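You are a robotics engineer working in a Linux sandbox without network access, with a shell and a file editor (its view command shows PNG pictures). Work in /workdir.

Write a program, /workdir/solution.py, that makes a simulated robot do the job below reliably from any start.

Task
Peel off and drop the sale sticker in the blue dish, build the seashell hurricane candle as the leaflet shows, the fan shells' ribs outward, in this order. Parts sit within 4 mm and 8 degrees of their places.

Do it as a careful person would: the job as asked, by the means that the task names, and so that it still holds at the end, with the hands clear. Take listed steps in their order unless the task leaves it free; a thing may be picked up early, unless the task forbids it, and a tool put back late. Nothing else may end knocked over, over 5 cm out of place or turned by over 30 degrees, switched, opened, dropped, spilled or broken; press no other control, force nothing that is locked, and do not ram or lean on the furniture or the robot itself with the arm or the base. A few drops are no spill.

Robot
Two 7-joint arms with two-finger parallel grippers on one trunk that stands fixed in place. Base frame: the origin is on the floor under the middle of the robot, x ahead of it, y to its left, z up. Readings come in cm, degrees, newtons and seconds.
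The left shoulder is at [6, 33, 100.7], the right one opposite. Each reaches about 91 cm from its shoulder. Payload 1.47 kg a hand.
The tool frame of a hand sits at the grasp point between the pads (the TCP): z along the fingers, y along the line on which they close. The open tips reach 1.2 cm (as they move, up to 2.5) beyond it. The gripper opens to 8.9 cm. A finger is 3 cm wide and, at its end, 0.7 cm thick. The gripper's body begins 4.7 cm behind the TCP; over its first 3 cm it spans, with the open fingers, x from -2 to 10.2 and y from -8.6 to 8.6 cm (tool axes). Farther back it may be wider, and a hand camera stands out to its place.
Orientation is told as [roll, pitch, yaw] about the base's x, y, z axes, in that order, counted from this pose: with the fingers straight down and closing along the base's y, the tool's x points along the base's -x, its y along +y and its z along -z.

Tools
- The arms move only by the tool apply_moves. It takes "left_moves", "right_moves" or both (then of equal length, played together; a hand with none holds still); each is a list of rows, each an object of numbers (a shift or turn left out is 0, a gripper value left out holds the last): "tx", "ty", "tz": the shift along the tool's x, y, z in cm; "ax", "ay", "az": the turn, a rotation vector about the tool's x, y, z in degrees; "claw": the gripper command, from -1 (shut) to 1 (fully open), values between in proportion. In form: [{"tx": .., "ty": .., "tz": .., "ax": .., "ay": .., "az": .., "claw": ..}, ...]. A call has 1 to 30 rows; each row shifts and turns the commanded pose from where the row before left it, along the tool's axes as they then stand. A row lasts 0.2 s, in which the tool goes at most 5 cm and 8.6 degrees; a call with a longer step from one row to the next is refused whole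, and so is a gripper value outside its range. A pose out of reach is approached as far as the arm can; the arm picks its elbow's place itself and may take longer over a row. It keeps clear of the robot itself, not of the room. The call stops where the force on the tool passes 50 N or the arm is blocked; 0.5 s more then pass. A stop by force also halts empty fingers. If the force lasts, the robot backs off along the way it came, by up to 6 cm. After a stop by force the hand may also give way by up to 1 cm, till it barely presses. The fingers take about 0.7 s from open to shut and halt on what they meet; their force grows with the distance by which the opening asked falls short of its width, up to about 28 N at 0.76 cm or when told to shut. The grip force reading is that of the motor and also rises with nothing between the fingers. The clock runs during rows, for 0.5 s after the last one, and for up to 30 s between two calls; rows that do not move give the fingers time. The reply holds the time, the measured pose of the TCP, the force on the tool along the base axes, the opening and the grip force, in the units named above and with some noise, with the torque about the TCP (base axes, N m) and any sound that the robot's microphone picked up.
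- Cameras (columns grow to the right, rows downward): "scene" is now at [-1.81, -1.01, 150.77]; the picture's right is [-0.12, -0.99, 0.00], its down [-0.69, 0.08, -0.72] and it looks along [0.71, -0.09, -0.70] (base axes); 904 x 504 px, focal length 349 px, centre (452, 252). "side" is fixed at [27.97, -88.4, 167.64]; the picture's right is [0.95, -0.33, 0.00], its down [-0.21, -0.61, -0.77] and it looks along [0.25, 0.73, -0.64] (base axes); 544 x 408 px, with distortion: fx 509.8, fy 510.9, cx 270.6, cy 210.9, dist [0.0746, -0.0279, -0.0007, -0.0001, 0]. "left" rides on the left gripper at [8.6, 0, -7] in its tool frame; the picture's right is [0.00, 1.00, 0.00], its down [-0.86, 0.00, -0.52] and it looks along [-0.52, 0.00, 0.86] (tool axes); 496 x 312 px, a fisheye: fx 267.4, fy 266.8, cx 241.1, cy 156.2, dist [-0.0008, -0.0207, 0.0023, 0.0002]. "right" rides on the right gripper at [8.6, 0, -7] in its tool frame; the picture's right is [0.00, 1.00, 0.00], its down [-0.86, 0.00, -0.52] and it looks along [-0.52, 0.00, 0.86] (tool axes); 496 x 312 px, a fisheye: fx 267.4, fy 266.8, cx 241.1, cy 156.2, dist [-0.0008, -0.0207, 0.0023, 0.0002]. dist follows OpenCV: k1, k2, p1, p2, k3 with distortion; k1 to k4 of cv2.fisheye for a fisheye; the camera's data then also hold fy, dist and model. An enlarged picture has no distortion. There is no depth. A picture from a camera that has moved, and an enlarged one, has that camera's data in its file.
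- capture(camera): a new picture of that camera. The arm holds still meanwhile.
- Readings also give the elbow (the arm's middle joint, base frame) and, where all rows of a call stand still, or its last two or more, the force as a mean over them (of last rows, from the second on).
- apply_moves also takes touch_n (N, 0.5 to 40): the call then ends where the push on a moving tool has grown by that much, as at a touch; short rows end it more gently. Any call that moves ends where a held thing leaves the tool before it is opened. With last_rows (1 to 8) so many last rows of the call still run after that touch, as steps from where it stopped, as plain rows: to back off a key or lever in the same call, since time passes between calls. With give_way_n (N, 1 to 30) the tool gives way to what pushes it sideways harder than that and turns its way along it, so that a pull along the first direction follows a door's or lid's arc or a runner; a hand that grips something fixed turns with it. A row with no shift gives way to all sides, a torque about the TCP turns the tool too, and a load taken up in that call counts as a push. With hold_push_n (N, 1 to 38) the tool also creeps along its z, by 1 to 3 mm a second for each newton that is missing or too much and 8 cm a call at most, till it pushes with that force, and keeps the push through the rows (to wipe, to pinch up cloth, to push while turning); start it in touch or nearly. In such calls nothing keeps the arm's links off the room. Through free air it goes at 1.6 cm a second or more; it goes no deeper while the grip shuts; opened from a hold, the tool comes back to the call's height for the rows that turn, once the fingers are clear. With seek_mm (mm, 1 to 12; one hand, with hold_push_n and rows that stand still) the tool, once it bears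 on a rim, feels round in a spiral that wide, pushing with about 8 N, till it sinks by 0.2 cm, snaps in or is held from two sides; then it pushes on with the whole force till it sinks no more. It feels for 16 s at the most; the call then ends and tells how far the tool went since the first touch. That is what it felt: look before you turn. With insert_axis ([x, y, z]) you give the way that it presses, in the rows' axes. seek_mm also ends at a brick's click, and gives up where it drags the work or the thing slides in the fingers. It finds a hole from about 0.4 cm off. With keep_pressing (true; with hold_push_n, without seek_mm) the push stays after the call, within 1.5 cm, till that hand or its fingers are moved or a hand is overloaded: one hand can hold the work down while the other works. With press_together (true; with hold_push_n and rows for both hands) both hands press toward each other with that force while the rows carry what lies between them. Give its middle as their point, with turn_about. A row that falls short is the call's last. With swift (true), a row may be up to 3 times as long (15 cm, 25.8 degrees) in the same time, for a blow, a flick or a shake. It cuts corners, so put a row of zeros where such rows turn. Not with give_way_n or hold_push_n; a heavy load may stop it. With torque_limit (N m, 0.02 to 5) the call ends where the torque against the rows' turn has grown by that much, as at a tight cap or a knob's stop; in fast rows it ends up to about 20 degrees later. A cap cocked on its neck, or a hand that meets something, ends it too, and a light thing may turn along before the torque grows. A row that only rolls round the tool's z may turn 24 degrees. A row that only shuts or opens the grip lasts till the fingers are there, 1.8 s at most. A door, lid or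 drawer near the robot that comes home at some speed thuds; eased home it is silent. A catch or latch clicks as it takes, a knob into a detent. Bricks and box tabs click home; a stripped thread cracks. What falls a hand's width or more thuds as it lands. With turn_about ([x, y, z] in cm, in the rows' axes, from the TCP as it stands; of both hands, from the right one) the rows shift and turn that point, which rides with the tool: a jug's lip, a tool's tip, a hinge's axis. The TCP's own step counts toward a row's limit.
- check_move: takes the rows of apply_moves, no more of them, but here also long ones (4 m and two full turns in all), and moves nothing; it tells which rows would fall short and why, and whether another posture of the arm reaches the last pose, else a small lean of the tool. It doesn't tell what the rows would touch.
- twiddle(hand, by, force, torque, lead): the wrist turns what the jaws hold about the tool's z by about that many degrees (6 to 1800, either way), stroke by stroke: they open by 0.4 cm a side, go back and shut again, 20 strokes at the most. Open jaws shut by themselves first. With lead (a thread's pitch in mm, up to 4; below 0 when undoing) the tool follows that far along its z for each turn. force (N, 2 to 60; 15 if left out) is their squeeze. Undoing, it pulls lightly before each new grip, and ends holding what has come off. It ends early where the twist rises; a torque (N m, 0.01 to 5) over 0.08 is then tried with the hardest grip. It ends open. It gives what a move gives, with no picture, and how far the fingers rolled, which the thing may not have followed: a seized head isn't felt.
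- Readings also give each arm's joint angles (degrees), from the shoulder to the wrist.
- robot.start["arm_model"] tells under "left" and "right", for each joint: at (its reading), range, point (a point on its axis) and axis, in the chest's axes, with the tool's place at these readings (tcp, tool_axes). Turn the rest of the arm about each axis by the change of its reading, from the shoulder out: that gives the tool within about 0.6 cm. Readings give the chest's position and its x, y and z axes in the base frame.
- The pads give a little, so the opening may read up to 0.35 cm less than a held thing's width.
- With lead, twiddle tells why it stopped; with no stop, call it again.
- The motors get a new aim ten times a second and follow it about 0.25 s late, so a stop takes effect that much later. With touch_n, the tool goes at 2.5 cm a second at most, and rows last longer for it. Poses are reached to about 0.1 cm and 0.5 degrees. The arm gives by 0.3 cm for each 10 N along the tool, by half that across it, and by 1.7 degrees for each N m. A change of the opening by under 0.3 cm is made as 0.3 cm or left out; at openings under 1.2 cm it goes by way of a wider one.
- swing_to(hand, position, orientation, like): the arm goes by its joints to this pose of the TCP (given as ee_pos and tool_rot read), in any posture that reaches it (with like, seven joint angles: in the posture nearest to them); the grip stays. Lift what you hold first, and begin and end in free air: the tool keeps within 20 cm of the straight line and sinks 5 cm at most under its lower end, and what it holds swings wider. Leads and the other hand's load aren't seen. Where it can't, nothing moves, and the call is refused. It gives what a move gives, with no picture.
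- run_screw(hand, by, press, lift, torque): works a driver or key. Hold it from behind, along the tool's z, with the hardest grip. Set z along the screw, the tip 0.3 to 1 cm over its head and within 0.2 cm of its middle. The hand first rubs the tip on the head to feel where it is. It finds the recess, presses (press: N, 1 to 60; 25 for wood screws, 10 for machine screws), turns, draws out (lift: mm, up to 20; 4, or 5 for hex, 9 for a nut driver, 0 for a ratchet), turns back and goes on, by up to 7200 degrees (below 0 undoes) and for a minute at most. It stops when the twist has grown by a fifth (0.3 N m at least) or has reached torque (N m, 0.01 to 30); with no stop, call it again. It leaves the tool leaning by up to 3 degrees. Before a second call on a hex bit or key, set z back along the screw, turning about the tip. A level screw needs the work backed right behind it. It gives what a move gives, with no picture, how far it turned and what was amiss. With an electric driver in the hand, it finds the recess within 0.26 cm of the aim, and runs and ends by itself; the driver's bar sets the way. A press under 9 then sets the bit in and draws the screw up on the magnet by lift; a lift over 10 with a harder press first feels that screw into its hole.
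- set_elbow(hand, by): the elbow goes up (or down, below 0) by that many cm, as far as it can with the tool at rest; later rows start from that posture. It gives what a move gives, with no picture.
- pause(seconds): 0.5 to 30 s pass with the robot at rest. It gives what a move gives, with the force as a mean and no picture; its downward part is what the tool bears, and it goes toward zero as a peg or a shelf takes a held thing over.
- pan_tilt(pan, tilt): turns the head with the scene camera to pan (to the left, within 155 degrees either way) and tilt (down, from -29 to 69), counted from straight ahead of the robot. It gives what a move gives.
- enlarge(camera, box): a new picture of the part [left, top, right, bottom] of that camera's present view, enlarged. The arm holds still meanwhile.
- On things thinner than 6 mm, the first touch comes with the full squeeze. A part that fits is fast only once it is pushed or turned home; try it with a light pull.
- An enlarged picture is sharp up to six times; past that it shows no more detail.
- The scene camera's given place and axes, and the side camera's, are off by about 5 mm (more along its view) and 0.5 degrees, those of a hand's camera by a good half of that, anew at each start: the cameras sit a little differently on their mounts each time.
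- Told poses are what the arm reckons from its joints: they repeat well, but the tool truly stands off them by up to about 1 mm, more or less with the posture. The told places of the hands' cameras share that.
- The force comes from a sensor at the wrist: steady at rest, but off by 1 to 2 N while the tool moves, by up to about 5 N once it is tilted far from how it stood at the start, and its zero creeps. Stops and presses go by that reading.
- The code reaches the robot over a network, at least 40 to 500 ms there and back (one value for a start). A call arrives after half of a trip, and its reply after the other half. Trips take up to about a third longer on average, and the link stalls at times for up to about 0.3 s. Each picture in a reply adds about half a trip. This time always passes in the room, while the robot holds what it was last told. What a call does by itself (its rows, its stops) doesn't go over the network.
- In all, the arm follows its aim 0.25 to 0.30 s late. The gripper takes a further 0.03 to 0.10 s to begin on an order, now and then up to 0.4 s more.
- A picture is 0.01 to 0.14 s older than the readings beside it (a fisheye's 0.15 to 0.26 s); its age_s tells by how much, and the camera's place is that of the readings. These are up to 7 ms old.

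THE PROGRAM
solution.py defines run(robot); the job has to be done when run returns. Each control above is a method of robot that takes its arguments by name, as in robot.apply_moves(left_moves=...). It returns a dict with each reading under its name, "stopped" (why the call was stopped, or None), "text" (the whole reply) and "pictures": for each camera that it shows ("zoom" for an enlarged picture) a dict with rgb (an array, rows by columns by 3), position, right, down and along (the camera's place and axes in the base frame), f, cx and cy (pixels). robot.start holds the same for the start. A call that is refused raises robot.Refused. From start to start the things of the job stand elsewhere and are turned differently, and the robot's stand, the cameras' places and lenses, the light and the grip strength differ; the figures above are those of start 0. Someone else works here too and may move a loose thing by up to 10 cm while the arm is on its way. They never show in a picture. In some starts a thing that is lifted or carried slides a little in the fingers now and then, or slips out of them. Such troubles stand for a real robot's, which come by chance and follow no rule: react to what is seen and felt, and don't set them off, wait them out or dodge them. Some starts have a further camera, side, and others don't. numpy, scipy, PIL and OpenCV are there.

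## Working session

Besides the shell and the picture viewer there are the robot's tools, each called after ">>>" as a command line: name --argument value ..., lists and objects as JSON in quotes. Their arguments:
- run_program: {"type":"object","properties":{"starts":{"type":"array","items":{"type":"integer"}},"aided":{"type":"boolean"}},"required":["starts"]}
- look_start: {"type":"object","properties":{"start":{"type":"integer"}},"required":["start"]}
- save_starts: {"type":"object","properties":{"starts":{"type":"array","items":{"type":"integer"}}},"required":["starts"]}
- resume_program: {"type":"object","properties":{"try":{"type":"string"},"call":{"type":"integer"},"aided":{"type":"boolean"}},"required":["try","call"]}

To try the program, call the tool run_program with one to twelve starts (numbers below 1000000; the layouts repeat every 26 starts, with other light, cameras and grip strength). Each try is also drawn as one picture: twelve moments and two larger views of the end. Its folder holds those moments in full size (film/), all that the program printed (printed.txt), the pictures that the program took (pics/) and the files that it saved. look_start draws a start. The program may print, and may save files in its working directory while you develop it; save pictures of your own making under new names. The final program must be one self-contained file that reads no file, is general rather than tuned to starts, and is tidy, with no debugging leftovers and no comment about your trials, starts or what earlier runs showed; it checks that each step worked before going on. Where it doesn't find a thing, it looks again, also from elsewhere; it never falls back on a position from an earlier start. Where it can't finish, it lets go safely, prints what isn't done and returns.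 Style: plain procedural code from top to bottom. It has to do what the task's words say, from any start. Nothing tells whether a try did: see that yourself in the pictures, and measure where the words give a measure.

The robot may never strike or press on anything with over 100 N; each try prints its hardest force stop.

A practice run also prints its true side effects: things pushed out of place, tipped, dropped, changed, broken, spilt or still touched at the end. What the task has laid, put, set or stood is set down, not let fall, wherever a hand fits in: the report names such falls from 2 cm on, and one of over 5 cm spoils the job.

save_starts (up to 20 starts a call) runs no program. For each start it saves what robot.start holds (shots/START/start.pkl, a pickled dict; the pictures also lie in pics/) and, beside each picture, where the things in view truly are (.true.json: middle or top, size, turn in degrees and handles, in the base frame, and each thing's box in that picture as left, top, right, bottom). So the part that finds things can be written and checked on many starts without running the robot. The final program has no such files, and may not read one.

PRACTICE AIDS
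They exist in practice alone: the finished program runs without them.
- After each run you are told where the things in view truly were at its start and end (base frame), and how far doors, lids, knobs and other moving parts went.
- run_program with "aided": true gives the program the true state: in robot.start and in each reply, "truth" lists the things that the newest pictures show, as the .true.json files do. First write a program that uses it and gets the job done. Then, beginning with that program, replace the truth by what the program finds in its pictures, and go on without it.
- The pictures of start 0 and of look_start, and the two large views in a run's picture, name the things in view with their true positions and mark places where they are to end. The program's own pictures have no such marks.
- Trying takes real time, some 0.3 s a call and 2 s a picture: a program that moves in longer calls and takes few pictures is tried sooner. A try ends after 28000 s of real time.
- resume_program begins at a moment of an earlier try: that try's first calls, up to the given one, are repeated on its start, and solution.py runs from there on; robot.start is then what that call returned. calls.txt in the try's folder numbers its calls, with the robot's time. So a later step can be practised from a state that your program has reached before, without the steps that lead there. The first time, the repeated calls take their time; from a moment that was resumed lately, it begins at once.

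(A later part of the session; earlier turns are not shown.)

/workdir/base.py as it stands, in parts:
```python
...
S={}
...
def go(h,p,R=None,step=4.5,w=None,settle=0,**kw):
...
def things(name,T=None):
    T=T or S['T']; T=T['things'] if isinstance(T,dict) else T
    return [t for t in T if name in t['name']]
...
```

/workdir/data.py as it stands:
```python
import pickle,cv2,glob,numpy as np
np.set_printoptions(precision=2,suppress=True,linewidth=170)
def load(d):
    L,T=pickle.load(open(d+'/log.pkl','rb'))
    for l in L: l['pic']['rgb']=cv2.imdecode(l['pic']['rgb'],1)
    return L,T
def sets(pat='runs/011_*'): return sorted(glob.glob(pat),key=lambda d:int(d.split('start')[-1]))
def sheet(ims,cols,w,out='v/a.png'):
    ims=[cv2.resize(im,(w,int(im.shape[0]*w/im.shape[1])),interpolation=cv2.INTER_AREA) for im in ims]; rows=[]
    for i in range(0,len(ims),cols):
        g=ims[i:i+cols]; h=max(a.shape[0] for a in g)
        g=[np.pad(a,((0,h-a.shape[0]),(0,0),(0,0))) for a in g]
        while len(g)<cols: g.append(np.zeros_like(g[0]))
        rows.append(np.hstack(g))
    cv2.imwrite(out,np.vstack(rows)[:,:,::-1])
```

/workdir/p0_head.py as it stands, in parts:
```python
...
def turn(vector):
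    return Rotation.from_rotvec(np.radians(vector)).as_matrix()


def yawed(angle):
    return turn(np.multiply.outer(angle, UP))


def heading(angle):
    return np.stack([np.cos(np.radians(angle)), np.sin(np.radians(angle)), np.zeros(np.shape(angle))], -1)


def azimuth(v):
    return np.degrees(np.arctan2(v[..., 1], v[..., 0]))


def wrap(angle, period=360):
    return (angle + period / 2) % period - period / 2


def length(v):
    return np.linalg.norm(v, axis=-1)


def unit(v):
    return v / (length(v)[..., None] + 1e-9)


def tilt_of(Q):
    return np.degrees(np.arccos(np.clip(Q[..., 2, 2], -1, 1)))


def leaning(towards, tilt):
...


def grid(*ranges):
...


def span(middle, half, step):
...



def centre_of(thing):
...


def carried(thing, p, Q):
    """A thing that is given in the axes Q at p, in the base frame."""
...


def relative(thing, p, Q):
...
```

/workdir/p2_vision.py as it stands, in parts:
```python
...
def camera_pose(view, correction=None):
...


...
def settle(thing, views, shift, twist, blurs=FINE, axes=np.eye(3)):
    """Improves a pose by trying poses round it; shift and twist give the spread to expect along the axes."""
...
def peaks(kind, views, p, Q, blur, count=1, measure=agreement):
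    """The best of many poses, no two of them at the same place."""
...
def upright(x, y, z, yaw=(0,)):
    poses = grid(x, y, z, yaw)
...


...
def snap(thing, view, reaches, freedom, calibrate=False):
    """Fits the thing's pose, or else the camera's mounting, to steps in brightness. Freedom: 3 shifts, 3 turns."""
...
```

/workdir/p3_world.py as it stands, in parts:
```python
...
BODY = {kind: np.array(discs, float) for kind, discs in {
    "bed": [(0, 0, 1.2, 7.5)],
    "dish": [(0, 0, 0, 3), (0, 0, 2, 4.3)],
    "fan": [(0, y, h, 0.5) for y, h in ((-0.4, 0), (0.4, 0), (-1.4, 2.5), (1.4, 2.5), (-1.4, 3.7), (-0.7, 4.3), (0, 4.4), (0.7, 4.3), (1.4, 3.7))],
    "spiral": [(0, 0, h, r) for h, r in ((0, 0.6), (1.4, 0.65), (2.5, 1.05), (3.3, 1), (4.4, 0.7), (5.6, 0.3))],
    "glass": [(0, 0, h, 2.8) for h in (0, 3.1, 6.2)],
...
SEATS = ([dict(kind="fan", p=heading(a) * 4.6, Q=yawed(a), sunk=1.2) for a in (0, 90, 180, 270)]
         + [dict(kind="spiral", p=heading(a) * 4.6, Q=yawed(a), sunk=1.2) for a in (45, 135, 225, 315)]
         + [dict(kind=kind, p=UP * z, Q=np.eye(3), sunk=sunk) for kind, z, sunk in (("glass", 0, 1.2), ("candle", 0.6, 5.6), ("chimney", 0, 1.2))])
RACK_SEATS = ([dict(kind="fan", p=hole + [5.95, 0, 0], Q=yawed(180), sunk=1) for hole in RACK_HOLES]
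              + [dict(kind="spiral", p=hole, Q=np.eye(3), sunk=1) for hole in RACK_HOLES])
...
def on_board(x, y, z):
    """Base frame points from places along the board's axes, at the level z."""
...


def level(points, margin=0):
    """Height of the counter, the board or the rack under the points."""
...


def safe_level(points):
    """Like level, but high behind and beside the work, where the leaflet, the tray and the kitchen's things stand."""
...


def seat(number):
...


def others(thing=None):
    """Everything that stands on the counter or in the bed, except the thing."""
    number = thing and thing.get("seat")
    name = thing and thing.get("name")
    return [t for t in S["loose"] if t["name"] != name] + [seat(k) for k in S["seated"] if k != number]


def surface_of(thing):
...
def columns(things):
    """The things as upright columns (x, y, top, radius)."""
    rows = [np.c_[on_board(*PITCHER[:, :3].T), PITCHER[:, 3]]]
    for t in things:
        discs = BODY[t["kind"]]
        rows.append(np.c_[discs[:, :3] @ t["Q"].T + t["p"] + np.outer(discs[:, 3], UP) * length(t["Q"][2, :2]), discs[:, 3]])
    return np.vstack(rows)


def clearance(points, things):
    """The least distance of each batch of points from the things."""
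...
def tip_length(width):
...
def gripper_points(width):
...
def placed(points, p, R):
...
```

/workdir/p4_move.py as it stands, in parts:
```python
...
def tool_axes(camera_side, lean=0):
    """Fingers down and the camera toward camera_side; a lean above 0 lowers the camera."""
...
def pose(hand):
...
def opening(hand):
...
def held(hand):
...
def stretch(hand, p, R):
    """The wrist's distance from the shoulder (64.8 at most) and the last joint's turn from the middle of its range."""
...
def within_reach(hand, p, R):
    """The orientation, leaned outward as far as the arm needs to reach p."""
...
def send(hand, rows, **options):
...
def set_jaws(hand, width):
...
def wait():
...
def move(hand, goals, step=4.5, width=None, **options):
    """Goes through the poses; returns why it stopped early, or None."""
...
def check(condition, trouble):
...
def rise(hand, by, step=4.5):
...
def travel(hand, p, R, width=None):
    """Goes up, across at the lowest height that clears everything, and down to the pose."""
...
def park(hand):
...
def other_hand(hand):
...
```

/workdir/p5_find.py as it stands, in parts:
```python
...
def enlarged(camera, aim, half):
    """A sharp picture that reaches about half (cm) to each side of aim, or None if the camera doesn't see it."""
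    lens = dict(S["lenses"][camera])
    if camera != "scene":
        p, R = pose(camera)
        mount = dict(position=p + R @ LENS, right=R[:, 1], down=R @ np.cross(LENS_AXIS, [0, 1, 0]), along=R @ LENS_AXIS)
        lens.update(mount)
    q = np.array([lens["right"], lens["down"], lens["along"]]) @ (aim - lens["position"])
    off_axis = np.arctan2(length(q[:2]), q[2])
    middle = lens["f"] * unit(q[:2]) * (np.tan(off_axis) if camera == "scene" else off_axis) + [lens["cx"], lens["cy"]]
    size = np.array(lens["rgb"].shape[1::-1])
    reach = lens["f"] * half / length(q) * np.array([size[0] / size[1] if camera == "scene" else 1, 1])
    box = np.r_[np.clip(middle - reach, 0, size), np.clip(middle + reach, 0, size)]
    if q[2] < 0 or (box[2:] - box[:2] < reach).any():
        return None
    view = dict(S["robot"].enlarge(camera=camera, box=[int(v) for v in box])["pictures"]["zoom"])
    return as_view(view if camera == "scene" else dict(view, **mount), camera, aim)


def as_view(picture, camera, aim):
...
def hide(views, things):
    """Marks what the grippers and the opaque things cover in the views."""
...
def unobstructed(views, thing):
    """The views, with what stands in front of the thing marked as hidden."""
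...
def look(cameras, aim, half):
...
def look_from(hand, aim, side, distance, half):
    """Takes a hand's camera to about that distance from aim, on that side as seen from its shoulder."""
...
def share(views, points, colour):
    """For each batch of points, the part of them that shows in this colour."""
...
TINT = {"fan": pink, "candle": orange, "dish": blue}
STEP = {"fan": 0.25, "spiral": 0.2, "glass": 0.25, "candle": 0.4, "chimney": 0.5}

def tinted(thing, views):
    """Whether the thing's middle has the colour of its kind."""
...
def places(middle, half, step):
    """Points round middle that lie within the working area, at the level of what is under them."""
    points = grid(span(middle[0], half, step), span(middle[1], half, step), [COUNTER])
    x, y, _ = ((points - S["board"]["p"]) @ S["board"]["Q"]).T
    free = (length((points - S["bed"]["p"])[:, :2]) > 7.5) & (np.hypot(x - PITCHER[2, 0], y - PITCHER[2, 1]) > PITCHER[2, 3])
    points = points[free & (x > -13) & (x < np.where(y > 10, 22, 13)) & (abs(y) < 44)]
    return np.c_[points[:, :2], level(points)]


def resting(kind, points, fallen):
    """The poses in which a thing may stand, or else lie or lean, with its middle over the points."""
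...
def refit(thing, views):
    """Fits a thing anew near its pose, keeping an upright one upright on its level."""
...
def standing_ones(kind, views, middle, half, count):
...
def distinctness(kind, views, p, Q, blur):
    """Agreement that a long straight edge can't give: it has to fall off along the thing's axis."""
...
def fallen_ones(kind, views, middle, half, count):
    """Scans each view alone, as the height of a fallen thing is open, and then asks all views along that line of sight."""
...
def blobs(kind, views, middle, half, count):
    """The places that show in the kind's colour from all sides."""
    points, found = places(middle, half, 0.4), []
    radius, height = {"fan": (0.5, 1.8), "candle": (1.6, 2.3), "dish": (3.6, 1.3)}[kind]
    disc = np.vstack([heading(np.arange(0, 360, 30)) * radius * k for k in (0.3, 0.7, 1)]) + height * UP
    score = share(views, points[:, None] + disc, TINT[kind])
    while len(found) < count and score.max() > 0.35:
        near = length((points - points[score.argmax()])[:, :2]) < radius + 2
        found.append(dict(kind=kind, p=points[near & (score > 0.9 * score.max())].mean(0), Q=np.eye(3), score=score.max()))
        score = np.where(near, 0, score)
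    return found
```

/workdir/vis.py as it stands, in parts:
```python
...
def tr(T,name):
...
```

```bash
cd /workdir && python - <<'EOF'
s=open('p5_find.py').read()
s=s.replace("np.where(y > 10, 22, 13)","np.where(y > 13, 22, 13)")
s+='''

def patch_of_sticker(glass, turned):
    across, height = grid(span(0, 16, 4), span(5.6, 2.1, 0.3)).T
    return (heading(np.add.outer(turned, across)) * 2.85 + np.outer(height, UP)) @ glass["Q"].T + glass["p"]


def with_sticker(glass, views):
    """The glass with its x axis turned to where the sticker shows."""
    angles = np.arange(-180, 180, 2)
    score = share(hide(views, []), patch_of_sticker(glass, angles), yellow)
    if score.max() < 0.06:
        return glass
    weight = np.clip(score - 0.7 * score.max(), 0, None) * (abs(wrap(angles - angles[score.argmax()])) < 30)
    return dict(glass, Q=glass["Q"] @ yawed(azimuth(weight @ heading(angles))), sticker=True)


def best(found):
    return max(found, key=lambda t: t["score"], default=None)


def same_turn(bed):
    """The bed looks alike every quarter turn; this keeps the numbering of its seats."""
    turned = azimuth(bed["Q"][:, 0]) - azimuth(S["bed"]["Q"][:, 0])
    return dict(bed, Q=bed["Q"] @ yawed(wrap(turned, 90) - turned))


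def find_bed():
    """Finds the bed with the head camera, wherever it stands; says whether it did."""
    S["lenses"]["scene"] = S["robot"].capture(camera="scene")["pictures"]["scene"]
    whole = as_view(S["lenses"]["scene"], "scene", np.array([54, 0, WAX]))
    x, y, _ = peaks("bed", [whole], *upright(span(54, 20, 0.4), span(0, 32, 0.4), [BED_FLOOR]), 0.3)[0]["p"]
    views = look(["scene"], np.array([x, y, WAX]), 10)
    rough = peaks("bed", views, *upright(span(x, 0.8, 0.2), span(y, 0.8, 0.2), [BED_FLOOR], np.arange(0, 90, 3)), 0.1)[0]
    bed = settle(rough, views, [0.2, 0.2, 0], [0, 0, 2])
    if bed["score"] > 0.3:
        S["bed"] = same_turn(bed)
    return bed["score"] > 0.3


def measure_bed(views):
    """Measures the bed in a hand camera's view; says whether it stands about where it did."""
    covering = others() + [held(hand) for hand in SHOULDER if held(hand)]
    bed = settle(S["bed"], hide(views, covering), [0.5, 0.5, 0], [0, 0, 3], BROAD[2:])
    if not views or bed["score"] < 0.3:
        return False
    S["bed"] = snap(bed, views[0], (0.2, 0.1), np.array([1, 1, 0.01, 0, 0, 2]))
    return True


def find_board(views):
    """The board with its rack is the frame for everything that lies round the bed."""
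    x, y, _ = S["bed"]["p"]
    rough = peaks("board", views, *upright(span(x, 12, 0.3), span(y, 16, 0.3), [BOARD], span(0, 6, 1.5)), 0.2)[0]
    S["board"] = settle(rough, views, [0.3, 0.3, 0], [0, 0, 0.7])
    check(S["board"]["score"] > 0.2, "the board wasn't found")


def in_place(thing, views):
    """Whether a thing shows where it was put."""
    seen = settle(thing, unobstructed(views, thing), [0.1, 0.1, 0.1], [2, 2, 0])
    return seen["score"] > 0.6 * LEAST_SCORE[thing["kind"]] and length(centre_of(seen) - centre_of(thing)) < 0.4 and tilt_of(seen["Q"]) < 8


def sight(thing, views):
    """The thing as it now shows at or near its place, or None."""
    found = [refit(thing, views)]
    if tilt_of(thing["Q"]) < 12 and "seat" not in thing and found[0]["score"] < 1.5 * LEAST_SCORE[thing["kind"]]:
        p, Q = resting(thing["kind"], places(thing["p"], 3, STEP[thing["kind"]]), False)
        found += [refit(dict(thing, p=t["p"], Q=t["Q"]), views) for t in (peaks(thing["kind"], views, p, Q, 0.1) if len(p) else [])]
    seen = best(found)
    if seen["score"] < LEAST_SCORE[thing["kind"]] or not tinted(seen, views):
        return None
    return with_sticker(seen, views) if thing.get("sticker") else seen


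def inspect(thing):
    """Looks closely from two sides at a thing that may have fallen over; returns it as it lies, or None."""
    centre, kind = centre_of(thing), thing["kind"]
    hand = min(SHOULDER, key=lambda h: length(centre - SHOULDER[h]))
    views = look_from(hand, centre, 135, 20, 6) + look_from(hand, centre, -135, 20, 6)
    if len(views) < 2:
        return None
    trials = grid(*[span(0, 0.4, 0.4)] * 3, np.arange(0, 360, 10), [0, 40, 55, 70, 85, 100])
    Q = leaning(trials[:, 3], trials[:, 4])
    p = centre + trials[:, :3] - Q[:, :, 2] * MIDDLE[kind]
    seen = refit(peaks(kind, unobstructed(views, thing), p, Q, 0.1, 1, distinctness)[0], views)
    score = distinctness(kind, views, seen["p"][None], seen["Q"][None], 0.04)[0]
    return dict(seen, score=score) if score > 0.4 and tinted(seen, views) else None


def missing(kind):
    wanted = max(1, sum(s["kind"] == kind for s in SEATS))
    return wanted - sum(t["kind"] == kind for t in others())


def is_new(thing):
    return all(length((centre_of(t) - centre_of(thing))[:2]) > 0.8 * BODY[t["kind"]][:, 3].max() + 1.1 for t in others())


def note(found, least=0):
    """Adds the best of the things found to the list of loose things, as far as some are still missing."""
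    for thing in sorted(found, key=lambda t: -t["score"]):
        if thing["score"] > least and missing(thing["kind"]) and is_new(thing):
            S["named"] += 1
            S["loose"].append(dict(thing, name=S["named"]))


def search(areas):
    """Looks for all that is missing in areas, which are (views, middle, half the width)."""
    note([t for area in areas for t in blobs("dish", *area, 1)])
    for kind in ("candle", "chimney", "glass", "fan", "spiral"):
        if missing(kind):
            spots = [(views, t["p"], 2) for views, *rest in areas for t in blobs(kind, views, *rest, 5)] if kind in TINT else areas
            note([t for spot in spots for t in standing_ones(kind, *spot, 1 if kind in TINT else 6)], 1.15 * LEAST_SCORE[kind])
    for kind in ("candle", "spiral"):
        if missing(kind):
            spots = [(views, t["p"], 3) for views, *rest in areas for t in blobs(kind, views, *rest, 1)] if kind in TINT else areas
            tried = []
            for thing in sorted([t for spot in spots for t in fallen_ones(kind, *spot, 4)], key=lambda t: -t["score"]):
                if missing(kind) and len(tried) < 4 and is_new(thing) and all(length(centre_of(thing) - c) > 2 for c in tried):
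                    tried.append(centre_of(thing))
                    note([t for t in [inspect(thing)] if t])


def survey():
    """Finds the bed, the board and every loose thing anew, and checks what has been set."""
    S["unsure"], S["loose"] = True, []
    for hand in SHOULDER:
        park(hand)
    for pan in (-6, -25, 15):
        if pan != S["pan"]:
            S["robot"].pan_tilt(pan=pan, tilt=46)
            S["pan"], S["correction"]["scene"] = pan, np.zeros(6)
        if find_bed():
            break
    else:
        check(False, "the wax bed wasn't found")
    middle, rough = S["bed"]["p"] + 1.2 * UP, S["bed"]
    head = [look(["scene"], middle + [2, y, 0], half) for y, half in ((0, 10), (-24, 15), (24, 15))]
    views = look_from("right", middle, 135, 24, 9)
    if not measure_bed(views):
        check(measure_bed(look_from("right", middle, -135, 24, 9)), "the wax bed couldn't be measured")
    S["correction"]["scene"][:3] += camera_pose(head[0][0])[1].T @ (S["bed"]["p"] - rough["p"])
    snap(S["bed"], hide(head[0], others())[0], (0.3, 0.1), np.array([0.5, 0.5, 0.7, 0.5, 0.5, 0.5]), True)
    S["seated"] = [k for k in S["seated"] if in_place(seat(k), views + head[0])]
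    find_board(head[1] + head[2])
    areas = []
    for hand, y, views in (("right", -22, head[1]), ("left", 22, head[2])):
        middle = on_board(2, y, 94)
        areas.append((views + look_from(hand, middle, 140, 34, 21) + look_from(hand, middle, -140, 34, 21), middle, 22))
    S["board"] = settle(S["board"], areas[1][0], [0.2, 0.2, 0], [0, 0, 0.4])
    search(areas)
    for x, y in grid([-5, 11], [36, 18, 0, -18, -36]):
        if any(missing(kind) for kind in BODY if kind != "bed"):
            hand, middle = "left" if y > 0 else "right", on_board(x, y, 93)
            search([(look_from(hand, middle, 135, 26, 13) + look_from(hand, middle, -135, 26, 13), middle, 10)])
    if S["sticker"] == "on the glass":
        S["loose"] = [with_sticker(t, areas[int(t["p"][1] > S["bed"]["p"][1])][0]) if t["kind"] == "glass" else t for t in S["loose"]]
    S["unsure"] = False
'''
s=s.replace('''STEP = {''','''LEAST_SCORE = {"fan": 0.25, "spiral": 0.3, "glass": 0.35, "candle": 0.33, "chimney": 0.38}
STEP = {''')
s=s.replace('''    points, found = places(middle, half, 0.4), []
''','''    points, found = places(middle, half, 0.4), []
    if not views or not len(points):
        return found
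''')
open('p5_find.py','w').write(s)
s=open('p3_world.py').read()
s=s.replace("    for t in things:\n        discs = BODY","    for t in things + [S[\"bed\"]]:\n        discs = BODY")
s=s.replace('''return [t for t in S["loose"] if t["name"] != name] +''','''return [t for t in S["loose"] if t["name"] != name] +''')
open('p3_world.py','w').write(s)
EOF
cat > p6_plan.py <<'EOF'

# ---------------------------------------------------------------- choosing hand and grip
# Per kind: the width between the pads, the opening to come and go with, the height needed for a straight way in
# or out, and the variants: (sideways place and height of the grip on the thing, shift across the pad, depth of
# the fingertips past it, lean, cost). Each variant is tried with the camera on every side of the thing.

LEANS = (0, 12, -12, 24, -24)
GRIP = {
    "dish": (0.2, 4, 2, [(0, 6.2, 0, 0, lean, 0) for lean in LEANS]),
    "fan": (0.75, 2.2, 2.2, [(0, 3.1, 0, 0.65, lean, 0) for lean in LEANS]),
    "spiral": (2.03, 3.2, 2.2, [(0, 2.75, 0, 0.8, lean, 0) for lean in LEANS]
               + [(0, 2.75, shift, 0.55, lean, 1 + abs(shift) + abs(lean) / 20) for lean in range(-96, 97, 12) for shift in (0, 0.7, -0.7)]),
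    "glass": (5.6, 6.8, 5, [(0, 5.4, 0, depth, lean, 1.3 - depth) for lean in LEANS for depth in (1.3, 0.7)]),
    "candle": (4.5, 5.9, 6.4, [(0, 6.8, 0, depth, lean, 3 * (0.85 - depth)) for lean in LEANS for depth in (0.85, 0.5, 0.2)]
               + [(0, 5.4, 0, 1, lean, 3) for lean in range(-90, 91, 15)]),
    "chimney": (0.45, 2.6, 6, [(side, 10.6, 0, 1.4, lean, 0) for lean in LEANS for side in (6.25, -6.25)]),
}


def camera_sides(kind):
    return np.array([90, 270]) if kind == "fan" else np.arange(0, 360, 15)


def grips(thing):
    """The tool's poses for all grips of a thing, indexed by camera side and variant."""
    width, _, _, variants = GRIP[thing["kind"]]
    side, height, shift, depth, lean, _ = np.array(variants).T
    R = tool_axes(0 * lean, lean)
    p = np.c_[0 * side, side, height] + R[..., 0] * shift[:, None] + R[..., 2] * (depth - tip_length(width))[:, None]
    around = thing["Q"] @ yawed(camera_sides(thing["kind"]))
    middle = thing["p"] + thing["Q"][:, 0] * (0.17 if thing["kind"] == "fan" else 0)
    return middle + p @ np.swapaxes(around, 1, 2), around[:, None] @ R


def awkwardness(hand, p, R, width, things, headroom=0):
    """A cost for each pose of the hand; it is infinite out of reach and where the gripper would touch something."""
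    reach, roll = np.maximum(stretch(hand, p, R), stretch(hand, p + headroom * UP, R))
    slope = np.degrees(np.arccos(np.clip(-R[..., 2, 2], -1, 1)))
    cost = 0.3 * np.clip(reach - 61, 0, None) + 0.05 * np.clip(roll - 115, 0, None) + 0.03 * slope + 0.1 * np.clip(slope - 60, 0, None)
    fine = (reach < 64) & (roll < 153) & (slope < 92)
    if fine.any():
        cloud = placed(gripper_points(width), p[fine], R[fine])
        room, floor = clearance(cloud, things), (cloud[..., 2] - safe_level(cloud)).min(-1)
        cost[fine] += np.where((room > 0.1) & (floor > 0.15), 5 * np.clip(1.3 - room, 0, None) ** 2, np.inf)
    return np.where(fine, cost, np.inf)


def strains(thing, hand):
    """The cost of each grip of the thing where it stands."""
    (p, R), (_, wide, headroom, variants) = grips(thing), GRIP[thing["kind"]]
    fine = abs(R[..., 2, 1]) < 0.27
    if thing.get("sticker"):
        fine &= abs(wrap(camera_sides("glass"), 180))[:, None] <= 30
    cost = np.full(fine.shape, np.inf)
    cost[fine] = awkwardness(hand, p[fine], R[fine], wide, others(thing), headroom * (0.3 + 0.7 * ("seat" in thing)))
    return cost + np.array(variants)[:, 5] + thing.get("extra", 0)


def keyed(thing):
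    """Whether the thing's turn about its own axis matters."""
    return thing["kind"] == "fan" or thing.get("sticker", False)


def rolled_level(thing):
    """A fallen round thing with its own y axis level, so that two of the camera sides close the fingers level."""
    if tilt_of(thing["Q"]) < 12 or keyed(thing):
        return thing
    return dict(thing, Q=leaning(azimuth(thing["Q"][:, 2]), tilt_of(thing["Q"])))


def choose(things, goals, hands=SHOULDER):
    """The easiest way to take one of the things to one of the goals with one grip, or None."""
    plans = []
    for hand in hands if things and goals else []:
        starts = [(thing, strains(thing, hand)) for thing in map(rolled_level, things)]
        for goal in goals if any(np.isfinite(start).any() for _, start in starts) else []:
            end = strains(dict(goal, name=things[0].get("name")) if len(things) == 1 else goal, hand)
            for thing, start in starts:
                total = start + (end if keyed(goal) else end.min(0))
                total += S["troubles"] * 0.3 * np.random.default_rng(S["troubles"]).random(total.shape)
                cost = total.min() + (length(pose(hand)[0] - PARKED[hand][0]) < 2) - 0.02 * goal["p"][0]
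                plans.append(dict(cost=cost, hand=hand, thing=thing, goal=goal, grip=np.unravel_index(total.argmin(), total.shape)))
    return min([plan for plan in plans if np.isfinite(plan["cost"])], key=lambda plan: plan["cost"], default=None)


def free_spots(thing, count=6):
    """Flat places on the board or the rack with room round them, as upright poses of the thing."""
    radius = BODY[thing["kind"]][:, 3].max()
    points = on_board(*grid(np.arange(-7.5, 8, 1.5), np.arange(-30, 31, 1.5)).T, BOARD)
    points[:, 2] = level(points, radius + 1)
    holes = np.array([carried(t, S["board"]["p"], S["board"]["Q"])["p"] for t in RACK_SEATS])
    flat = (level(points, -radius - 0.5) == points[:, 2]) & (length((points[:, None] - holes)[..., :2]).min(1) > 2.5)
    room = np.where(flat, clearance(points[:, None] * [1, 1, 0], others(thing)) - radius, 0)
    score, spots = np.where(room > 2, np.minimum(room, 5) - 0.1 * length(points - S["bed"]["p"]), -np.inf), []
    while len(spots) < count and np.isfinite(score.max()):
        spots.append(dict(kind=thing["kind"], p=points[score.argmax()], Q=np.eye(3), name=thing.get("name")))
        score[length(points - spots[-1]["p"]) < 6] = -np.inf
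    if keyed(thing):
        return [dict(spot, Q=yawed(a), sticker=thing.get("sticker", False)) for spot in spots for a in range(0, 360, 45)]
    return spots


def laid_down(spot, towards):
    Q, kind = leaning(towards, 85 if spot["kind"] == "spiral" else 90), spot["kind"]
    return dict(spot, Q=Q, p=spot["p"] + UP * BODY[kind][:, 3].max() - Q[:, 2] * MIDDLE[kind])


def make_way(things, goals, hands=SHOULDER):
    """A move that brings one of the things nearer to a goal which no single grip takes it to, or None."""
    for thing in things:
        spots = free_spots(thing)
        onward = [dict(spot, extra=plan["cost"]) for spot in spots for plan in [choose([spot], goals, hands)] if plan]
        plan = choose([thing], onward)
        if not plan and tilt_of(thing["Q"]) > 30:
            lying = [(laid_down(spot, towards), spot) for spot in onward for towards in (180, 135, 225, 90, 270)]
            plan = choose([thing], [dict(a, extra=then["cost"]) for a, b in lying for then in [choose([a], [b])] if then])
        if plan:
            return plan
    movable = [t for t in S["loose"] if t["kind"] != "dish" and t["name"] not in S["shifted"]]
    for neighbour in sorted(movable, key=lambda t: min(length(t["p"] - thing["p"]) for thing in things)):
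        if 0 < min(length(neighbour["p"] - thing["p"]) for thing in things) < 14:
            plan = choose([neighbour], [spot for spot in free_spots(neighbour) if all(length(spot["p"] - t["p"]) > 14 for t in things)])
            if plan:
                return dict(plan, shifting=True)


def next_move(kind):
    """The next move toward filling the seats of a kind; a far seat may be filled from a near one by the other hand."""
    numbers = [k for k, s in enumerate(SEATS) if s["kind"] == kind]
    empty, filled = [seat(k) for k in numbers if k not in S["seated"]], [seat(k) for k in numbers if k in S["seated"]]
    loose = [t for t in S["loose"] if t["kind"] == kind]
    check(loose, f"a {kind} wasn't found")
    return choose(loose, empty) or choose([s for s in filled if choose(loose, [s])], empty) or make_way(loose, empty)
EOF
cat > p7_job.py <<'EOF'

# ---------------------------------------------------------------- picking and placing

def gripping(hand, kind):
    return abs(opening(hand) - GRIP[kind][0]) < {"chimney": 0.33, "fan": 0.3}.get(kind, 0.4)


def forget(thing):
    S["loose"] = [t for t in S["loose"] if t["name"] != thing.get("name")]
    S["seated"] = [k for k in S["seated"] if k != thing.get("seat")]


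def clear_of(thing, p, R):
    """How far the hand has to rise from a grip for its fingertips to be above the thing."""
    tips = placed(gripper_points(GRIP[thing["kind"]][1]), p, R)[:, 2].min()
    return surface_of(thing)[:, 2].max() + 1.2 + 1.8 * thing.get("sticker", 0) - tips


def close_views(hand, thing):
    return look([hand, "scene"], centre_of(thing), 3 + 1.3 * BODY[thing["kind"]][:, 3].max())


def pick(plan):
    """Looks from above, goes down, looks again and grips; plans anew if the thing has moved."""
    hand, thing, kind = plan["hand"], plan["thing"], plan["thing"]["kind"]
    park(other_hand(hand))
    p, R = (a[plan["grip"]] for a in grips(thing))
    above = clear_of(thing, p, R) * UP
    travel(hand, p + above, within_reach(hand, p + above, R), GRIP[kind][1])
    for attempt in range(4):
        seen = sight(thing, close_views(hand, thing))
        check(seen, f"the {kind} isn't where it was")
        moved, thing = length(centre_of(seen) - centre_of(thing)), seen
        if "name" in thing:
            S["loose"] = [thing if t["name"] == thing["name"] else t for t in S["loose"]]
        down = length(pose(hand)[0] - p) < 0.4
        if down and moved < 0.3:
            break
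        if down or moved > 1:
            rise(hand, max(0.1, (p + above - pose(hand)[0])[2]))
        if moved > 1:
            return False
        p, R = (a[plan["grip"]] for a in grips(thing))
        go(hand, [(p + above - 0.5 * UP, within_reach(hand, p + above, R))])
        if move(hand, [(p, R)], step=0.5, touch_n=4):
            rise(hand, (p + above - pose(hand)[0])[2])
    else:
        check(False, f"the fingers didn't get round the {kind}")
    set_jaws(hand, 0)
    if not gripping(hand, kind):
        set_jaws(hand, GRIP[kind][1])
        check(False, f"the {kind} wasn't gripped")
    load = relative(thing, *pose(hand))
    load["p"][1] = relative(thing, *(a[plan["grip"]] for a in grips(thing)))["p"][1]
    forget(thing)
    S["held"][hand] = dict({key: load[key] for key in load if key != "seat"}, grip=plan["grip"], origin=thing)
    stopped = rise(hand, 2, 0.6)
    check(not stopped and gripping(hand, kind), f"the {kind} didn't come up: {stopped}")
    return True


def measure_held(hand, views):
    """Measures how the thing sits in the fingers; it may have slid or swung there."""
    thing, (p, R) = held(hand), pose(hand)
    across = unit(np.cross(R[:, 1], UP))
    axes = np.array([across, R[:, 1], np.cross(across, R[:, 1])]).T
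    twist = [1, 2, 1.5] if thing["kind"] == "chimney" else [0.7, 4 if thing["kind"] == "spiral" else 2, 0]
    seen = settle(thing, unobstructed(views, thing), [0.12, 0.06, 0.3], twist, axes=axes)
    if seen["score"] > 0.15:
        S["held"][hand] = relative(with_sticker(seen, views) if thing.get("sticker") else seen, p, R)


def tool_for(hand, goal, side):
    """The tool's pose that brings the held thing to the goal."""
    load = S["held"][hand]
    R = grips(goal)[1][side, load["grip"][1]]
    R = turn(np.degrees(np.cross(R @ load["Q"][:, 2], goal["Q"][:, 2]))) @ R
    return goal["p"] - R @ load["p"], R


def easiest_goal(hand, goals):
    load, options = S["held"][hand], []
    for goal in goals:
        cost = strains(goal, hand)[:, load["grip"][1]]
        side = load["grip"][0] if keyed(goal) else cost.argmin()
        options.append((cost[side], side, goal))
    cost, side, goal = min(options, key=lambda option: option[0], default=(np.inf, 0, None))
    check(np.isfinite(cost), f"there is no place to set the {load['kind']} down")
    return goal, side


def aim_at(hand, goal, side):
    """Brings the held thing just over the goal, measuring it and the bed on the way; returns the goal as it now is."""
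    kind, sunk = goal["kind"], goal.get("sunk", 0)
    first = {"candle": 6.6, "chimney": 9.6, "glass": 6.6}.get(kind, 5.7) if "seat" in goal else sunk + 3
    for attempt in range(3):
        p, R = tool_for(hand, goal, side)
        travel(hand, p + first * UP, within_reach(hand, p + first * UP, R))
        if "seat" not in goal or measure_bed(look([hand], S["bed"]["p"] + UP, 9)):
            break
        check(attempt < 2 and find_bed(), "the wax bed isn't where it was")
        goal, side = easiest_goal(hand, [seat(goal["seat"])])
    for height in {"glass": (first, sunk + 0.9), "chimney": (first, 6, sunk + 0.9)}.get(kind, (sunk + 0.9,)):
        goal = seat(goal["seat"]) if "seat" in goal else goal
        p, R = tool_for(hand, goal, side)
        go(hand, [(p + height * UP, within_reach(hand, p + height * UP, R))], step=0.5, touch_n=4)
        views = close_views(hand, dict(held(hand), p=held(hand)["p"] - UP))
        if "seat" in goal and height < first:
            check(measure_bed([view for view in [enlarged(hand, S["bed"]["p"] + UP, 9)] if view]), "the wax bed has moved")
        measure_held(hand, views)
    return seat(goal["seat"]) if "seat" in goal else goal, side


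def place(hand, goals):
    """Sets the held thing down at the easiest of the goals, feeling for the hole if it doesn't go in at once."""
    goal, side = easiest_goal(hand, goals)
    kind, sunk = goal["kind"], goal.get("sunk", 0)
    for attempt in range(3):
        goal, side = aim_at(hand, goal, side)
        p, R = tool_for(hand, goal, side)
        go(hand, [(p + (sunk + 0.6) * UP, R)], step=0.5)
        wait()
        move(hand, [(p + (sunk + 0.4) * UP, R), (p - 0.3 * UP, R)], step=0.5 if sunk > 2 else 0.22, touch_n=3)
        check(gripping(hand, kind), f"the {kind} left the fingers")
        if sunk and (held(hand)["p"] - goal["p"])[2] > 0.55:
            send(hand, [{"tx": 0.0}] * 5, hold_push_n=6, seek_mm=4, insert_axis=[float(v) for v in -pose(hand)[1][2]])
        if (held(hand)["p"] - goal["p"])[2] < 0.8:
            break
        rise(hand, 1.5, 0.6)
    else:
        check(False, f"the {kind} didn't go into its place")
    thing = dict(held(hand), p=goal["p"], Q=held(hand)["Q"] if goal.get("sticker") else goal["Q"])
    set_jaws(hand, GRIP[kind][1])
    S["held"][hand] = None
    if "seat" in goal:
        S["seated"].append(goal["seat"])
    else:
        note([dict(kind=kind, p=thing["p"], Q=thing["Q"], sticker=goal.get("sticker", False), score=1)])
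    check(not rise(hand, clear_of(thing, *pose(hand)), 1.5), "the hand didn't come free")
    if "seat" in goal:
        measure_bed(look([hand], S["bed"]["p"] + UP, 9))
        check(in_place(seat(goal["seat"]), close_views(hand, goal)), f"the {kind} doesn't sit right")
    elif tilt_of(goal["Q"]) > 30:
        seen = inspect(S["loose"].pop())
        check(seen, f"the {kind} has rolled away")
        note([seen])


def transfer(plan):
    check(plan, "no grip was found")
    if pick(plan):
        place(plan["hand"], [plan["goal"]])
        if plan.get("shifting"):
            S["shifted"].append(S["named"])


# ---------------------------------------------------------------- the sticker

PEEL_PATH = ((1, 0.6), (1.8, 1.8), (2.6, 2.8), (3.4, 3.8), (4.6, 4.4), (7, 4.4))


def pinch_pose(glass, lean):
    """The left tool's pose on the sticker's free tab; it leans away from the right hand, which leans by lean."""
    R = glass["Q"] @ turn([0, 47 - lean, 0]) @ tool_axes(-90)
    return glass["p"] + glass["Q"] @ [2.8, 0, 6.85] - R[:, 2] * tip_length(0.2), R


def peeling_places():
    """Poses of the glass low over the bed, the sticker to the left, at which both hands have room."""
    off_middle, lean = abs(camera_sides("glass") - 180)[:, None], np.array(GRIP["glass"][3])[:, 4]
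    extra = np.where((off_middle <= 30) & (lean > 0), 0.08 * off_middle + 0.05 * (24 - lean), np.inf)
    goals = []
    for shift in grid([-7, -3], [-3, 2, 7], [3, 7]):
        goal = dict(kind="glass", p=S["bed"]["p"] + shift, Q=yawed(90), sticker=True)
        p, R = pinch_pose(goal, 18)
        path = p + [[0, 0, 0], [0, 4.6, -4.4], [0, 7, -4.4]]
        cost = awkwardness("left", path, np.tile(R, (3, 1, 1)), 2.2, [t for t in others() if t["kind"] != "glass"], 3).max()
        if np.isfinite(cost) and clearance(surface_of(goal)[None], [t for t in others() if t["kind"] != "glass"])[0] > 1:
            goals.append(dict(goal, extra=extra + cost + 0.3 * shift[2]))
    return goals


def peel():
    """The right hand holds the glass while the left pinches the sticker's tab and pulls it outward and down."""
    glasses = [t for t in S["loose"] if t.get("sticker")]
    check(glasses, "the glass with the sticker wasn't found")
    goals = peeling_places()
    plan = choose(glasses, goals, ["right"])
    if not plan:
        return transfer(make_way(glasses, goals, ["right"]))
    if not pick(plan):
        return
    travel("right", *tool_for("right", plan["goal"], plan["grip"][0]))
    lean = GRIP["glass"][3][plan["grip"][1]][4]
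    for attempt in range(3):
        p, R = pinch_pose(held("right"), lean)
        (go("left", [(p - 4 * R[:, 2], R)], width=2.2) if attempt else travel("left", p - 9 * R[:, 2], R, 2.2))
        go("left", [(p - 4 * R[:, 2], R)], step=2)
        measure_held("right", look(["left", "right", "scene"], centre_of(held("right")) + UP, 6))
        glass = held("right")
        p, R = pinch_pose(glass, lean)
        go("left", [(p - 3 * R[:, 2], R)])
        move("left", [(p, R)], step=0.5, touch_n=4)
        set_jaws("left", 0)
        if opening("left") > 0.07:
            move("left", [(p + glass["Q"] @ [out, 0, -down], R) for out, down in PEEL_PATH], step=0.3)
            left_on = share(look(["right", "scene"], centre_of(glass), 6), patch_of_sticker(held("right"), 0), yellow)
            if left_on < 0.1 and opening("left") > 0.07:
                S["sticker"], S["held"]["right"]["sticker"] = "in the hand", False
                return
            check(left_on >= 0.1, "the sticker has left the fingers")
        set_jaws("left", 2.2)
        rise("left", 4)
    check(False, "the sticker didn't come off")


def find_dish(cameras):
    old = next((t for t in S["loose"] if t["kind"] == "dish"), None)
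    for middle, half in ([(old["p"], 14)] if old else []) + [(on_board(0, y, 93), 22) for y in (22, -22)]:
        for dish in blobs("dish", look(cameras, middle, half), middle, half, 1):
            forget(old or {})
            note([dict(dish, score=1)])
            return S["loose"][-1]
    check(False, "the blue dish wasn't found")


def drop_sticker():
    """Lets the sticker go low over the dish, and looks whether it lies in it."""
    dish, was = find_dish(["scene"]), None
    for attempt in range(4):
        cost = strains(dish, "left")
        check(np.isfinite(cost.min()), "the blue dish is out of reach")
        p, R = (a[np.unravel_index(cost.argmin(), cost.shape)] for a in grips(dish))
        travel("left", p + 5 * UP, within_reach("left", p + 5 * UP, R))
        was, dish = dish, find_dish(["left", "scene"])
        if length(dish["p"] - was["p"]) < 1.2:
            break
    go("left", [(p + dish["p"] - was["p"], R)], step=1.5)
    S["sticker"] = "let go"
    set_jaws("left", GRIP["dish"][1])
    rise("left", 7)
    inside = dish["p"] + UP + np.vstack([heading(np.arange(0, 360, 5)) * r for r in np.arange(0.2, 3.4, 0.2)])
    if share(look(["left", "scene"], dish["p"], 7), inside, yellow) > 0.01:
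        S["sticker"] = "in the dish"


# ---------------------------------------------------------------- the job

def put_down(hand):
    load = S["held"][hand]
    origin = [load["origin"]] if "seat" in load["origin"] or load["kind"] == "fan" else []
    spots = free_spots(load)
    place(hand, origin + [dict(spot, extra=3) for spot in spots]
          + [dict(laid_down(spot, a), extra=9) for spot in spots for a in range(0, 360, 45) if tilt_of(load["origin"]["Q"]) > 30])


def let_go(hand):
    """Lowers what the hand holds till it touches, opens, and draws back."""
    p, R = pose(hand)
    move(hand, [(p - (surface_of(held(hand))[:, 2].min() - COUNTER) * UP, R)], step=0.3, touch_n=3)
    set_jaws(hand, GRIP[S["held"][hand]["kind"]][1])
    S["held"][hand] = None


def recover():
    """After a mishap: empties the hands safely and lifts them clear."""
    for hand in SHOULDER:
        if S["held"][hand] and not gripping(hand, S["held"][hand]["kind"]):
            S["held"][hand] = None
        if pose(hand)[0][2] < 108 and not S["held"][hand]:
            rise(hand, 6, 1.5)
    for hand in SHOULDER:
        if S["held"][hand]:
            try:
                park(other_hand(hand))
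                put_down(hand)
            except (RuntimeError, S["robot"].Refused) as trouble:
                print("While setting down:", trouble)
                if S["held"][hand]:
                    let_go(hand)
                rise(hand, 6, 1.5)
    S["unsure"] = S["sticker"] != "in the hand"


def undone():
    sticker = [] if S["sticker"] in ("let go", "in the dish") else ["sticker"]
    return sticker + [s["kind"] for k, s in enumerate(SEATS) if k not in S["seated"]]


def step():
    if S["unsure"]:
        survey()
    elif S["sticker"] == "in the hand":
        drop_sticker()
    elif S["held"]["right"]:
        park("left")
        put_down("right")
    elif S["sticker"] == "on the glass":
        peel()
    else:
        transfer(next_move(undone()[0]))


def run(robot):
    S.update(robot=robot, reading=robot.start, held=dict.fromkeys(SHOULDER), loose=[], seated=[], shifted=[], named=0,
             troubles=0, unsure=True, pan=None, sticker="on the glass", bed=dict(Q=np.eye(3)), calibrated=dict.fromkeys(SHOULDER, 0),
             correction={camera: np.zeros(6) for camera in ("left", "right", "scene")},
             lenses={hand: robot.capture(camera=hand)["pictures"][hand] for hand in SHOULDER})
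    for _ in range(70):
        if S["troubles"] > 9 or not (undone() or S["unsure"]):
            break
        try:
            step()
        except (RuntimeError, robot.Refused) as trouble:
            print("Trouble:", trouble)
            S["troubles"] += 1
            recover()
    for hand in SHOULDER:
        try:
            park(hand)
        except (RuntimeError, robot.Refused) as trouble:
            print("Trouble:", trouble)
    if S["sticker"] == "let go":
        print("The sticker was let go over the dish, but wasn't seen in it.")
    print("Not done: " + ", ".join(undone()) if undone() else "The hurricane candle is built.")
EOF
cat > off.py <<'EOF'
# offline planner check on the 26 layouts, from the true places
from vis import *
import json,glob,sys
NAME={'fan':'fan shell','spiral':'spiral','glass':'small glass','candle':'candle','chimney':'chimney','dish':'blue dish'}
HC={'fan':2.2,'spiral':2.8,'glass':3.1,'candle':3.75,'chimney':6,'dish':.95}
def truth(n):
    T=[]
    for f in glob.glob('shots/%d/pics/*.true.json'%n):
        j=json.load(open(f)); T+=j['things'] if isinstance(j,dict) else j
    return T
for n in map(int,sys.argv[1:]):
    T=truth(n); f=np.mean([t['centre'] for t in tr(T,'fan shell')],0); b=tr(T,'wax bed')[0]; nf=len(tr(T,'fan shell'))
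    B=tr(T,'project board'); B=np.array(B[0]['centre']) if B else f-[7.45,21.1,0]; B[2]=BOARD
    S.update(board=dict(p=B,Q=np.eye(3)),bed=dict(kind='bed',p=np.array(b['centre']),Q=yawed(b['yaw'])),loose=[],seated=[],shifted=[],named=0,troubles=0,held=dict.fromkeys(SHOULDER),
      reading={h+k:v for h in SHOULDER for k,v in(('_ee_pos',[30,0,120]),('_tool_rot',[0,0,0]))})
    for k in NAME:
        for t in tr(T,NAME[k]):
            Q=yawed(t['yaw']+270); c=np.array(t['centre'])
            if t['tilt']>3 and k=='spiral': Q=leaning(180 if t['tilt']<55 else 0,t['tilt'])
            if t['tilt']>3 and k=='chimney': Q=leaning(-90,t['tilt'])
            S['named']+=1; S['loose'].append(dict(kind=k,p=c-Q[:,2]*HC[k],Q=Q,name=S['named'],sticker=k=='glass'))
    out=[]; t0=time.time()
    def do(pl):
        t,g=pl['thing'],pl['goal']; v=GRIP[t['kind']][3][pl['grip'][1]]
        out.append('%s:%s%s>%s%s(%.0f)'%(pl['hand'][0].upper(),t['kind'][:2],t.get('seat','' if tilt_of(t['Q'])<12 else '~%.0f'%tilt_of(t['Q'])),g.get('seat','air' if g['p'][2]>95 else 'lie' if tilt_of(g['Q'])>30 else 'spot'),'/%d'%v[4] if v[4] else '',pl['cost']+.02*g['p'][0]))
        forget(t)
        if 'seat' in g: S['seated'].append(g['seat'])
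        else: S['named']+=1; S['loose'].append(dict(kind=t['kind'],p=g['p'],Q=g['Q'],name=S['named'],sticker=g.get('sticker',False)))
    for i in range(3):
        G=[t for t in S['loose'] if t.get('sticker')]; goals=peeling_places(); pl=choose(G,goals,['right'])
        if pl: do(pl); g=S['loose'].pop(); g['sticker']=False; S['loose'].append(dict(free_spots(g)[0],name=99)); break
        pl=make_way(G,goals,['right'])
        if not pl: out.append('NOPEEL'); break
        do(pl)
    for kind in('fan','spiral','glass','candle','chimney'):
        for i in range(12):
            if not [t for t in S['loose'] if t['kind']==kind]: break
            pl=next_move(kind)
            if not pl: out.append('NONE-'+kind); break
            do(pl)
    print(n,' '.join(out),'%.0fs'%(time.time()-t0),flush=True)
EOF
ls shots/4 shots/4/pics | head -20; (python off.py $(seq 0 2 25) > o1.txt 2>&1 &  python off.py $(seq 1 2 25) > o2.txt 2>&1; wait); sort -n o1.txt o2.txt
```

```text
shots/4:
pics
start.pkl

shots/4/pics:
000_left.json
000_left.png
000_left.true.json
000_right.json
000_right.png
000_right.true.json
000_scene.json
000_scene.png
000_scene.true.json
000_side.json
000_side.png
000_side.true.json
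0 R:gl>air/12(4) L:fa>2(0) L:fa>3(0) L:fa>0(0) L:fa>1(1) L:sp>5(1) L:sp>6(1) L:sp>7(1) L:sp>4(2) R:gl>8(4) R:ca>9(2) R:ch>10(0) 9s
1 L:gl>spot(5) R:gl>air/12(5) L:fa>1(0) L:fa>0(0) L:fa>2(0) L:fa>3/-12(7) L:sp>4(1) L:sp>5(1) L:sp>7(1) L:sp>6(1) L:gl>8(4) L:ca>9(2) R:ch>10(0) 13s
2 R:gl>air/12(8) L:fa>2(0) R:fa>1(0) L:fa>3(0) L:fa>0/-12(2) R:sp>4(1) R:sp>5(1) L:sp>6(1) L:sp>7(2) R:gl>8(4) R:ca>9(2) R:ch>10(0) 8s
3 R:gl>air/12(4) L:fa>2(0) L:fa>3(0) L:fa>0(0) L:fa>1(1) L:sp>5(1) L:sp>6(1) L:sp>7(1) L:sp>4/-12(5) R:gl>8(4) R:ca>9(2) R:ch>10(0) 8s
4 R:gl>air/12(7) L:fa>1(0) L:fa>2(1) L:fa>0/-12(2) L:fa>3/-24(4) L:sp>5(1) R:sp>7/-12(4) L:sp>4/-12(4) L:sp>6/-12(4) R:gl>8(4) R:ca>9(2) R:ch>10(0) 6s
5 R:gl>air/24(5) L:fa>2(0) L:fa>3(0) L:fa>0(0) L:fa>1(1) L:sp>5(1) R:sp>4(1) L:sp>6(1) L:sp>7(1) R:gl>8(4) R:ca>9(2) R:ch>10(0) 9s
6 R:gl>air/12(5) L:fa>1(0) L:fa>0(0) L:fa>2(0) L:fa>3(0) L:sp>4(1) L:sp>5(1) L:sp>6(1) L:sp>7(2) R:gl>8(4) L:ca>9(2) R:ch>10(0) 10s
7 R:gl>air/24(8) L:fa>1(0) L:fa>2/-12(1) L:fa>0/-12(8) R:fa2>3(0) L:fa>2(7) L:sp>5(1) R:sp>7(2) L:sp>4(2) L:sp>6/-12(4) R:gl>8(4) R:ca>9(2) R:ch>10(0) 9s
8 R:gl>air/12(4) R:fa>1(0) L:fa>2(0) L:fa>3(1) L:fa>0(3) L:sp>5(1) R:sp>4(2) L:sp~45>6/-12(11) L:sp~89>spot/-84(16) R:sp>7(1) R:gl>8(4) R:ca>9(2) R:ch>10(0) 20s
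9 R:gl>air/24(7) L:fa>2(0) L:fa>3(1) R:fa>1(6) R:fa>0/12(9) L:sp>6(1) L:sp>5(2) L:sp>7/-12(4) R:sp~47>4/12(9) R:gl>8(4) R:ca>9(2) R:ch>10(0) 7s
10 R:gl>air/12(5) L:fa>0(0) L:fa>2(0) L:fa>3(0) L:fa>1(0) L:sp>5(1) L:sp>6(1) L:sp>7(2) L:sp>4/-12(4) L:gl>8(4) L:ca>9(3) R:ch>10(0) 7s
11 R:gl>spot(2) R:gl>air/12(3) L:fa>2(0) L:fa>3(0) L:fa>0/-12(1) R:fa0>1(0) L:fa>0/-12(1) L:sp>6(1) L:sp>7(3) L:sp>5(2) L:sp~98>lie/-96(24) L:sp~85>spot/-60(12) R:sp>4(1) R:gl>8(4) R:ca>9(2) R:ch>10(0) 34s
12 R:gl>air/12(4) R:fa>1(1) L:fa>3/-12(2) R:fa>2/-12(2) R:fa>0/24(5) R:sp>4(1) L:sp>5/-12(5) L:sp>7/-12(5) NONE-spiral R:gl>8(4) R:ca>9(2) R:ch>10(0) 17s
13 R:gl>air/12(6) L:fa>1(0) L:fa>0(0) L:fa>2(0) L:fa>3/-12(7) L:sp>4(1) L:sp>5(1) L:sp>6(1) L:sp~65>spot/-48(10) L:sp>7(1) L:gl>8(4) L:ca>9(2) R:ch>10(0) 18s
14 R:gl>air/24(5) L:fa>2(0) L:fa>3(0) L:fa>0(1) L:fa>1/-12(2) L:sp>5(1) L:sp>6(1) L:sp>7(2) L:sp>4/-12(5) R:gl>8(4) R:ca>9(4) R:ch>10(0) 6s
15 R:gl>air/12(5) L:fa>1(0) L:fa>0(0) L:fa>2(0) L:fa>3(0) L:sp>4(1) L:sp>5(1) L:sp>6(2) L:sp>7(1) L:gl>8(4) L:ca>9(2) R:ch>10(0) 8s
16 R:gl>air/12(3) L:fa>2(0) L:fa>3(0) L:fa>1/-12(2) L:fa>0/-12(2) L:sp>5(1) R:sp>4(1) L:sp>6(1) L:sp~63>spot/-60(15) L:sp>7(1) R:gl>8(4) L:ca>9(3) R:ch>10(0) 14s
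17 NOPEEL L:fa>0(0) L:fa>2(0) L:fa>1(0) L:fa>3(1) L:sp>7(1) L:sp>4(1) L:sp>5(1) L:sp>6(2) NONE-glass R:ca>9(0) R:ch>10(0) 15s
18 R:gl>air/24(8) L:fa>2(0) L:fa>3(0) L:fa>0(1) L:fa>1/-12(2) L:sp>5(1) L:sp>6(1) L:sp>7(1) L:sp>4/-12(5) R:gl>8(4) R:ca>9(4) R:ch>10(0) 7s
19 R:gl>air/12(3) L:fa>2(0) R:fa>1(0) L:fa>3(0) L:fa>0/-12(3) L:sp>6(1) L:sp>5(2) L:sp>7(2) R:sp>4/-24(7) R:gl>8(4) R:ca>9(2) R:ch>10(0) 8s
20 R:gl>air/12(3) L:fa>2(0) L:fa>3(0) L:fa>0(1) L:fa>1/-12(2) L:sp>5(1) L:sp>6(1) L:sp>7(1) R:sp>4/-12(4) R:gl>8(4) R:ca>9(3) R:ch>10(0) 7s
21 R:gl>air/12(4) L:fa>0(0) L:fa>3(2) L:fa>1/-24(4) L:fa>2/-24(9) R:sp>6(1) L:sp>7(1) L:sp>4/-12(4) R:sp>5/-36(13) R:gl>8(4) R:ca>9(2) R:ch>10(0) 7s
22 R:gl>air/12(10) L:fa>2(0) L:fa>3(0) L:fa>0/-12(1) R:fa0>1(0) L:fa>0/-12(1) L:sp>6(1) L:sp>7(2) L:sp>5(2) L:sp~81>lie/-96(30) L:sp~85>spot/-60(15) R:sp>4/-12(4) R:gl>8(4) R:ca>9(2) R:ch>10(0) 24s
23 R:gl>air/24(7) L:fa>1(0) L:fa>0(0) L:fa>2(0) L:fa>3(0) L:sp>4(1) L:sp>5(1) L:sp>6(1) L:sp~81>spot/-72(17) L:sp>7(1) L:gl>8(4) L:ca>9(2) R:ch>10(0) 17s
24 R:gl>air/24(6) L:fa>1(0) R:fa>0(0) L:fa>2/-12(1) R:fa>3/12(2) R:sp>7(1) L:sp>4(1) L:sp>5(1) R:sp>6/-24(7) R:gl>8(4) R:ca>9(2) R:ch>10(0) 7s
25 R:gl>air/12(6) L:fa>3(0) L:fa>2(1) R:fa>1/-12(2) L:fa>0/-24(3) R:sp>4(1) R:sp>5(1) L:sp>6(1) NONE-spiral R:gl>8(4) R:ca>9(2) R:ch>10(0) 18s
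```

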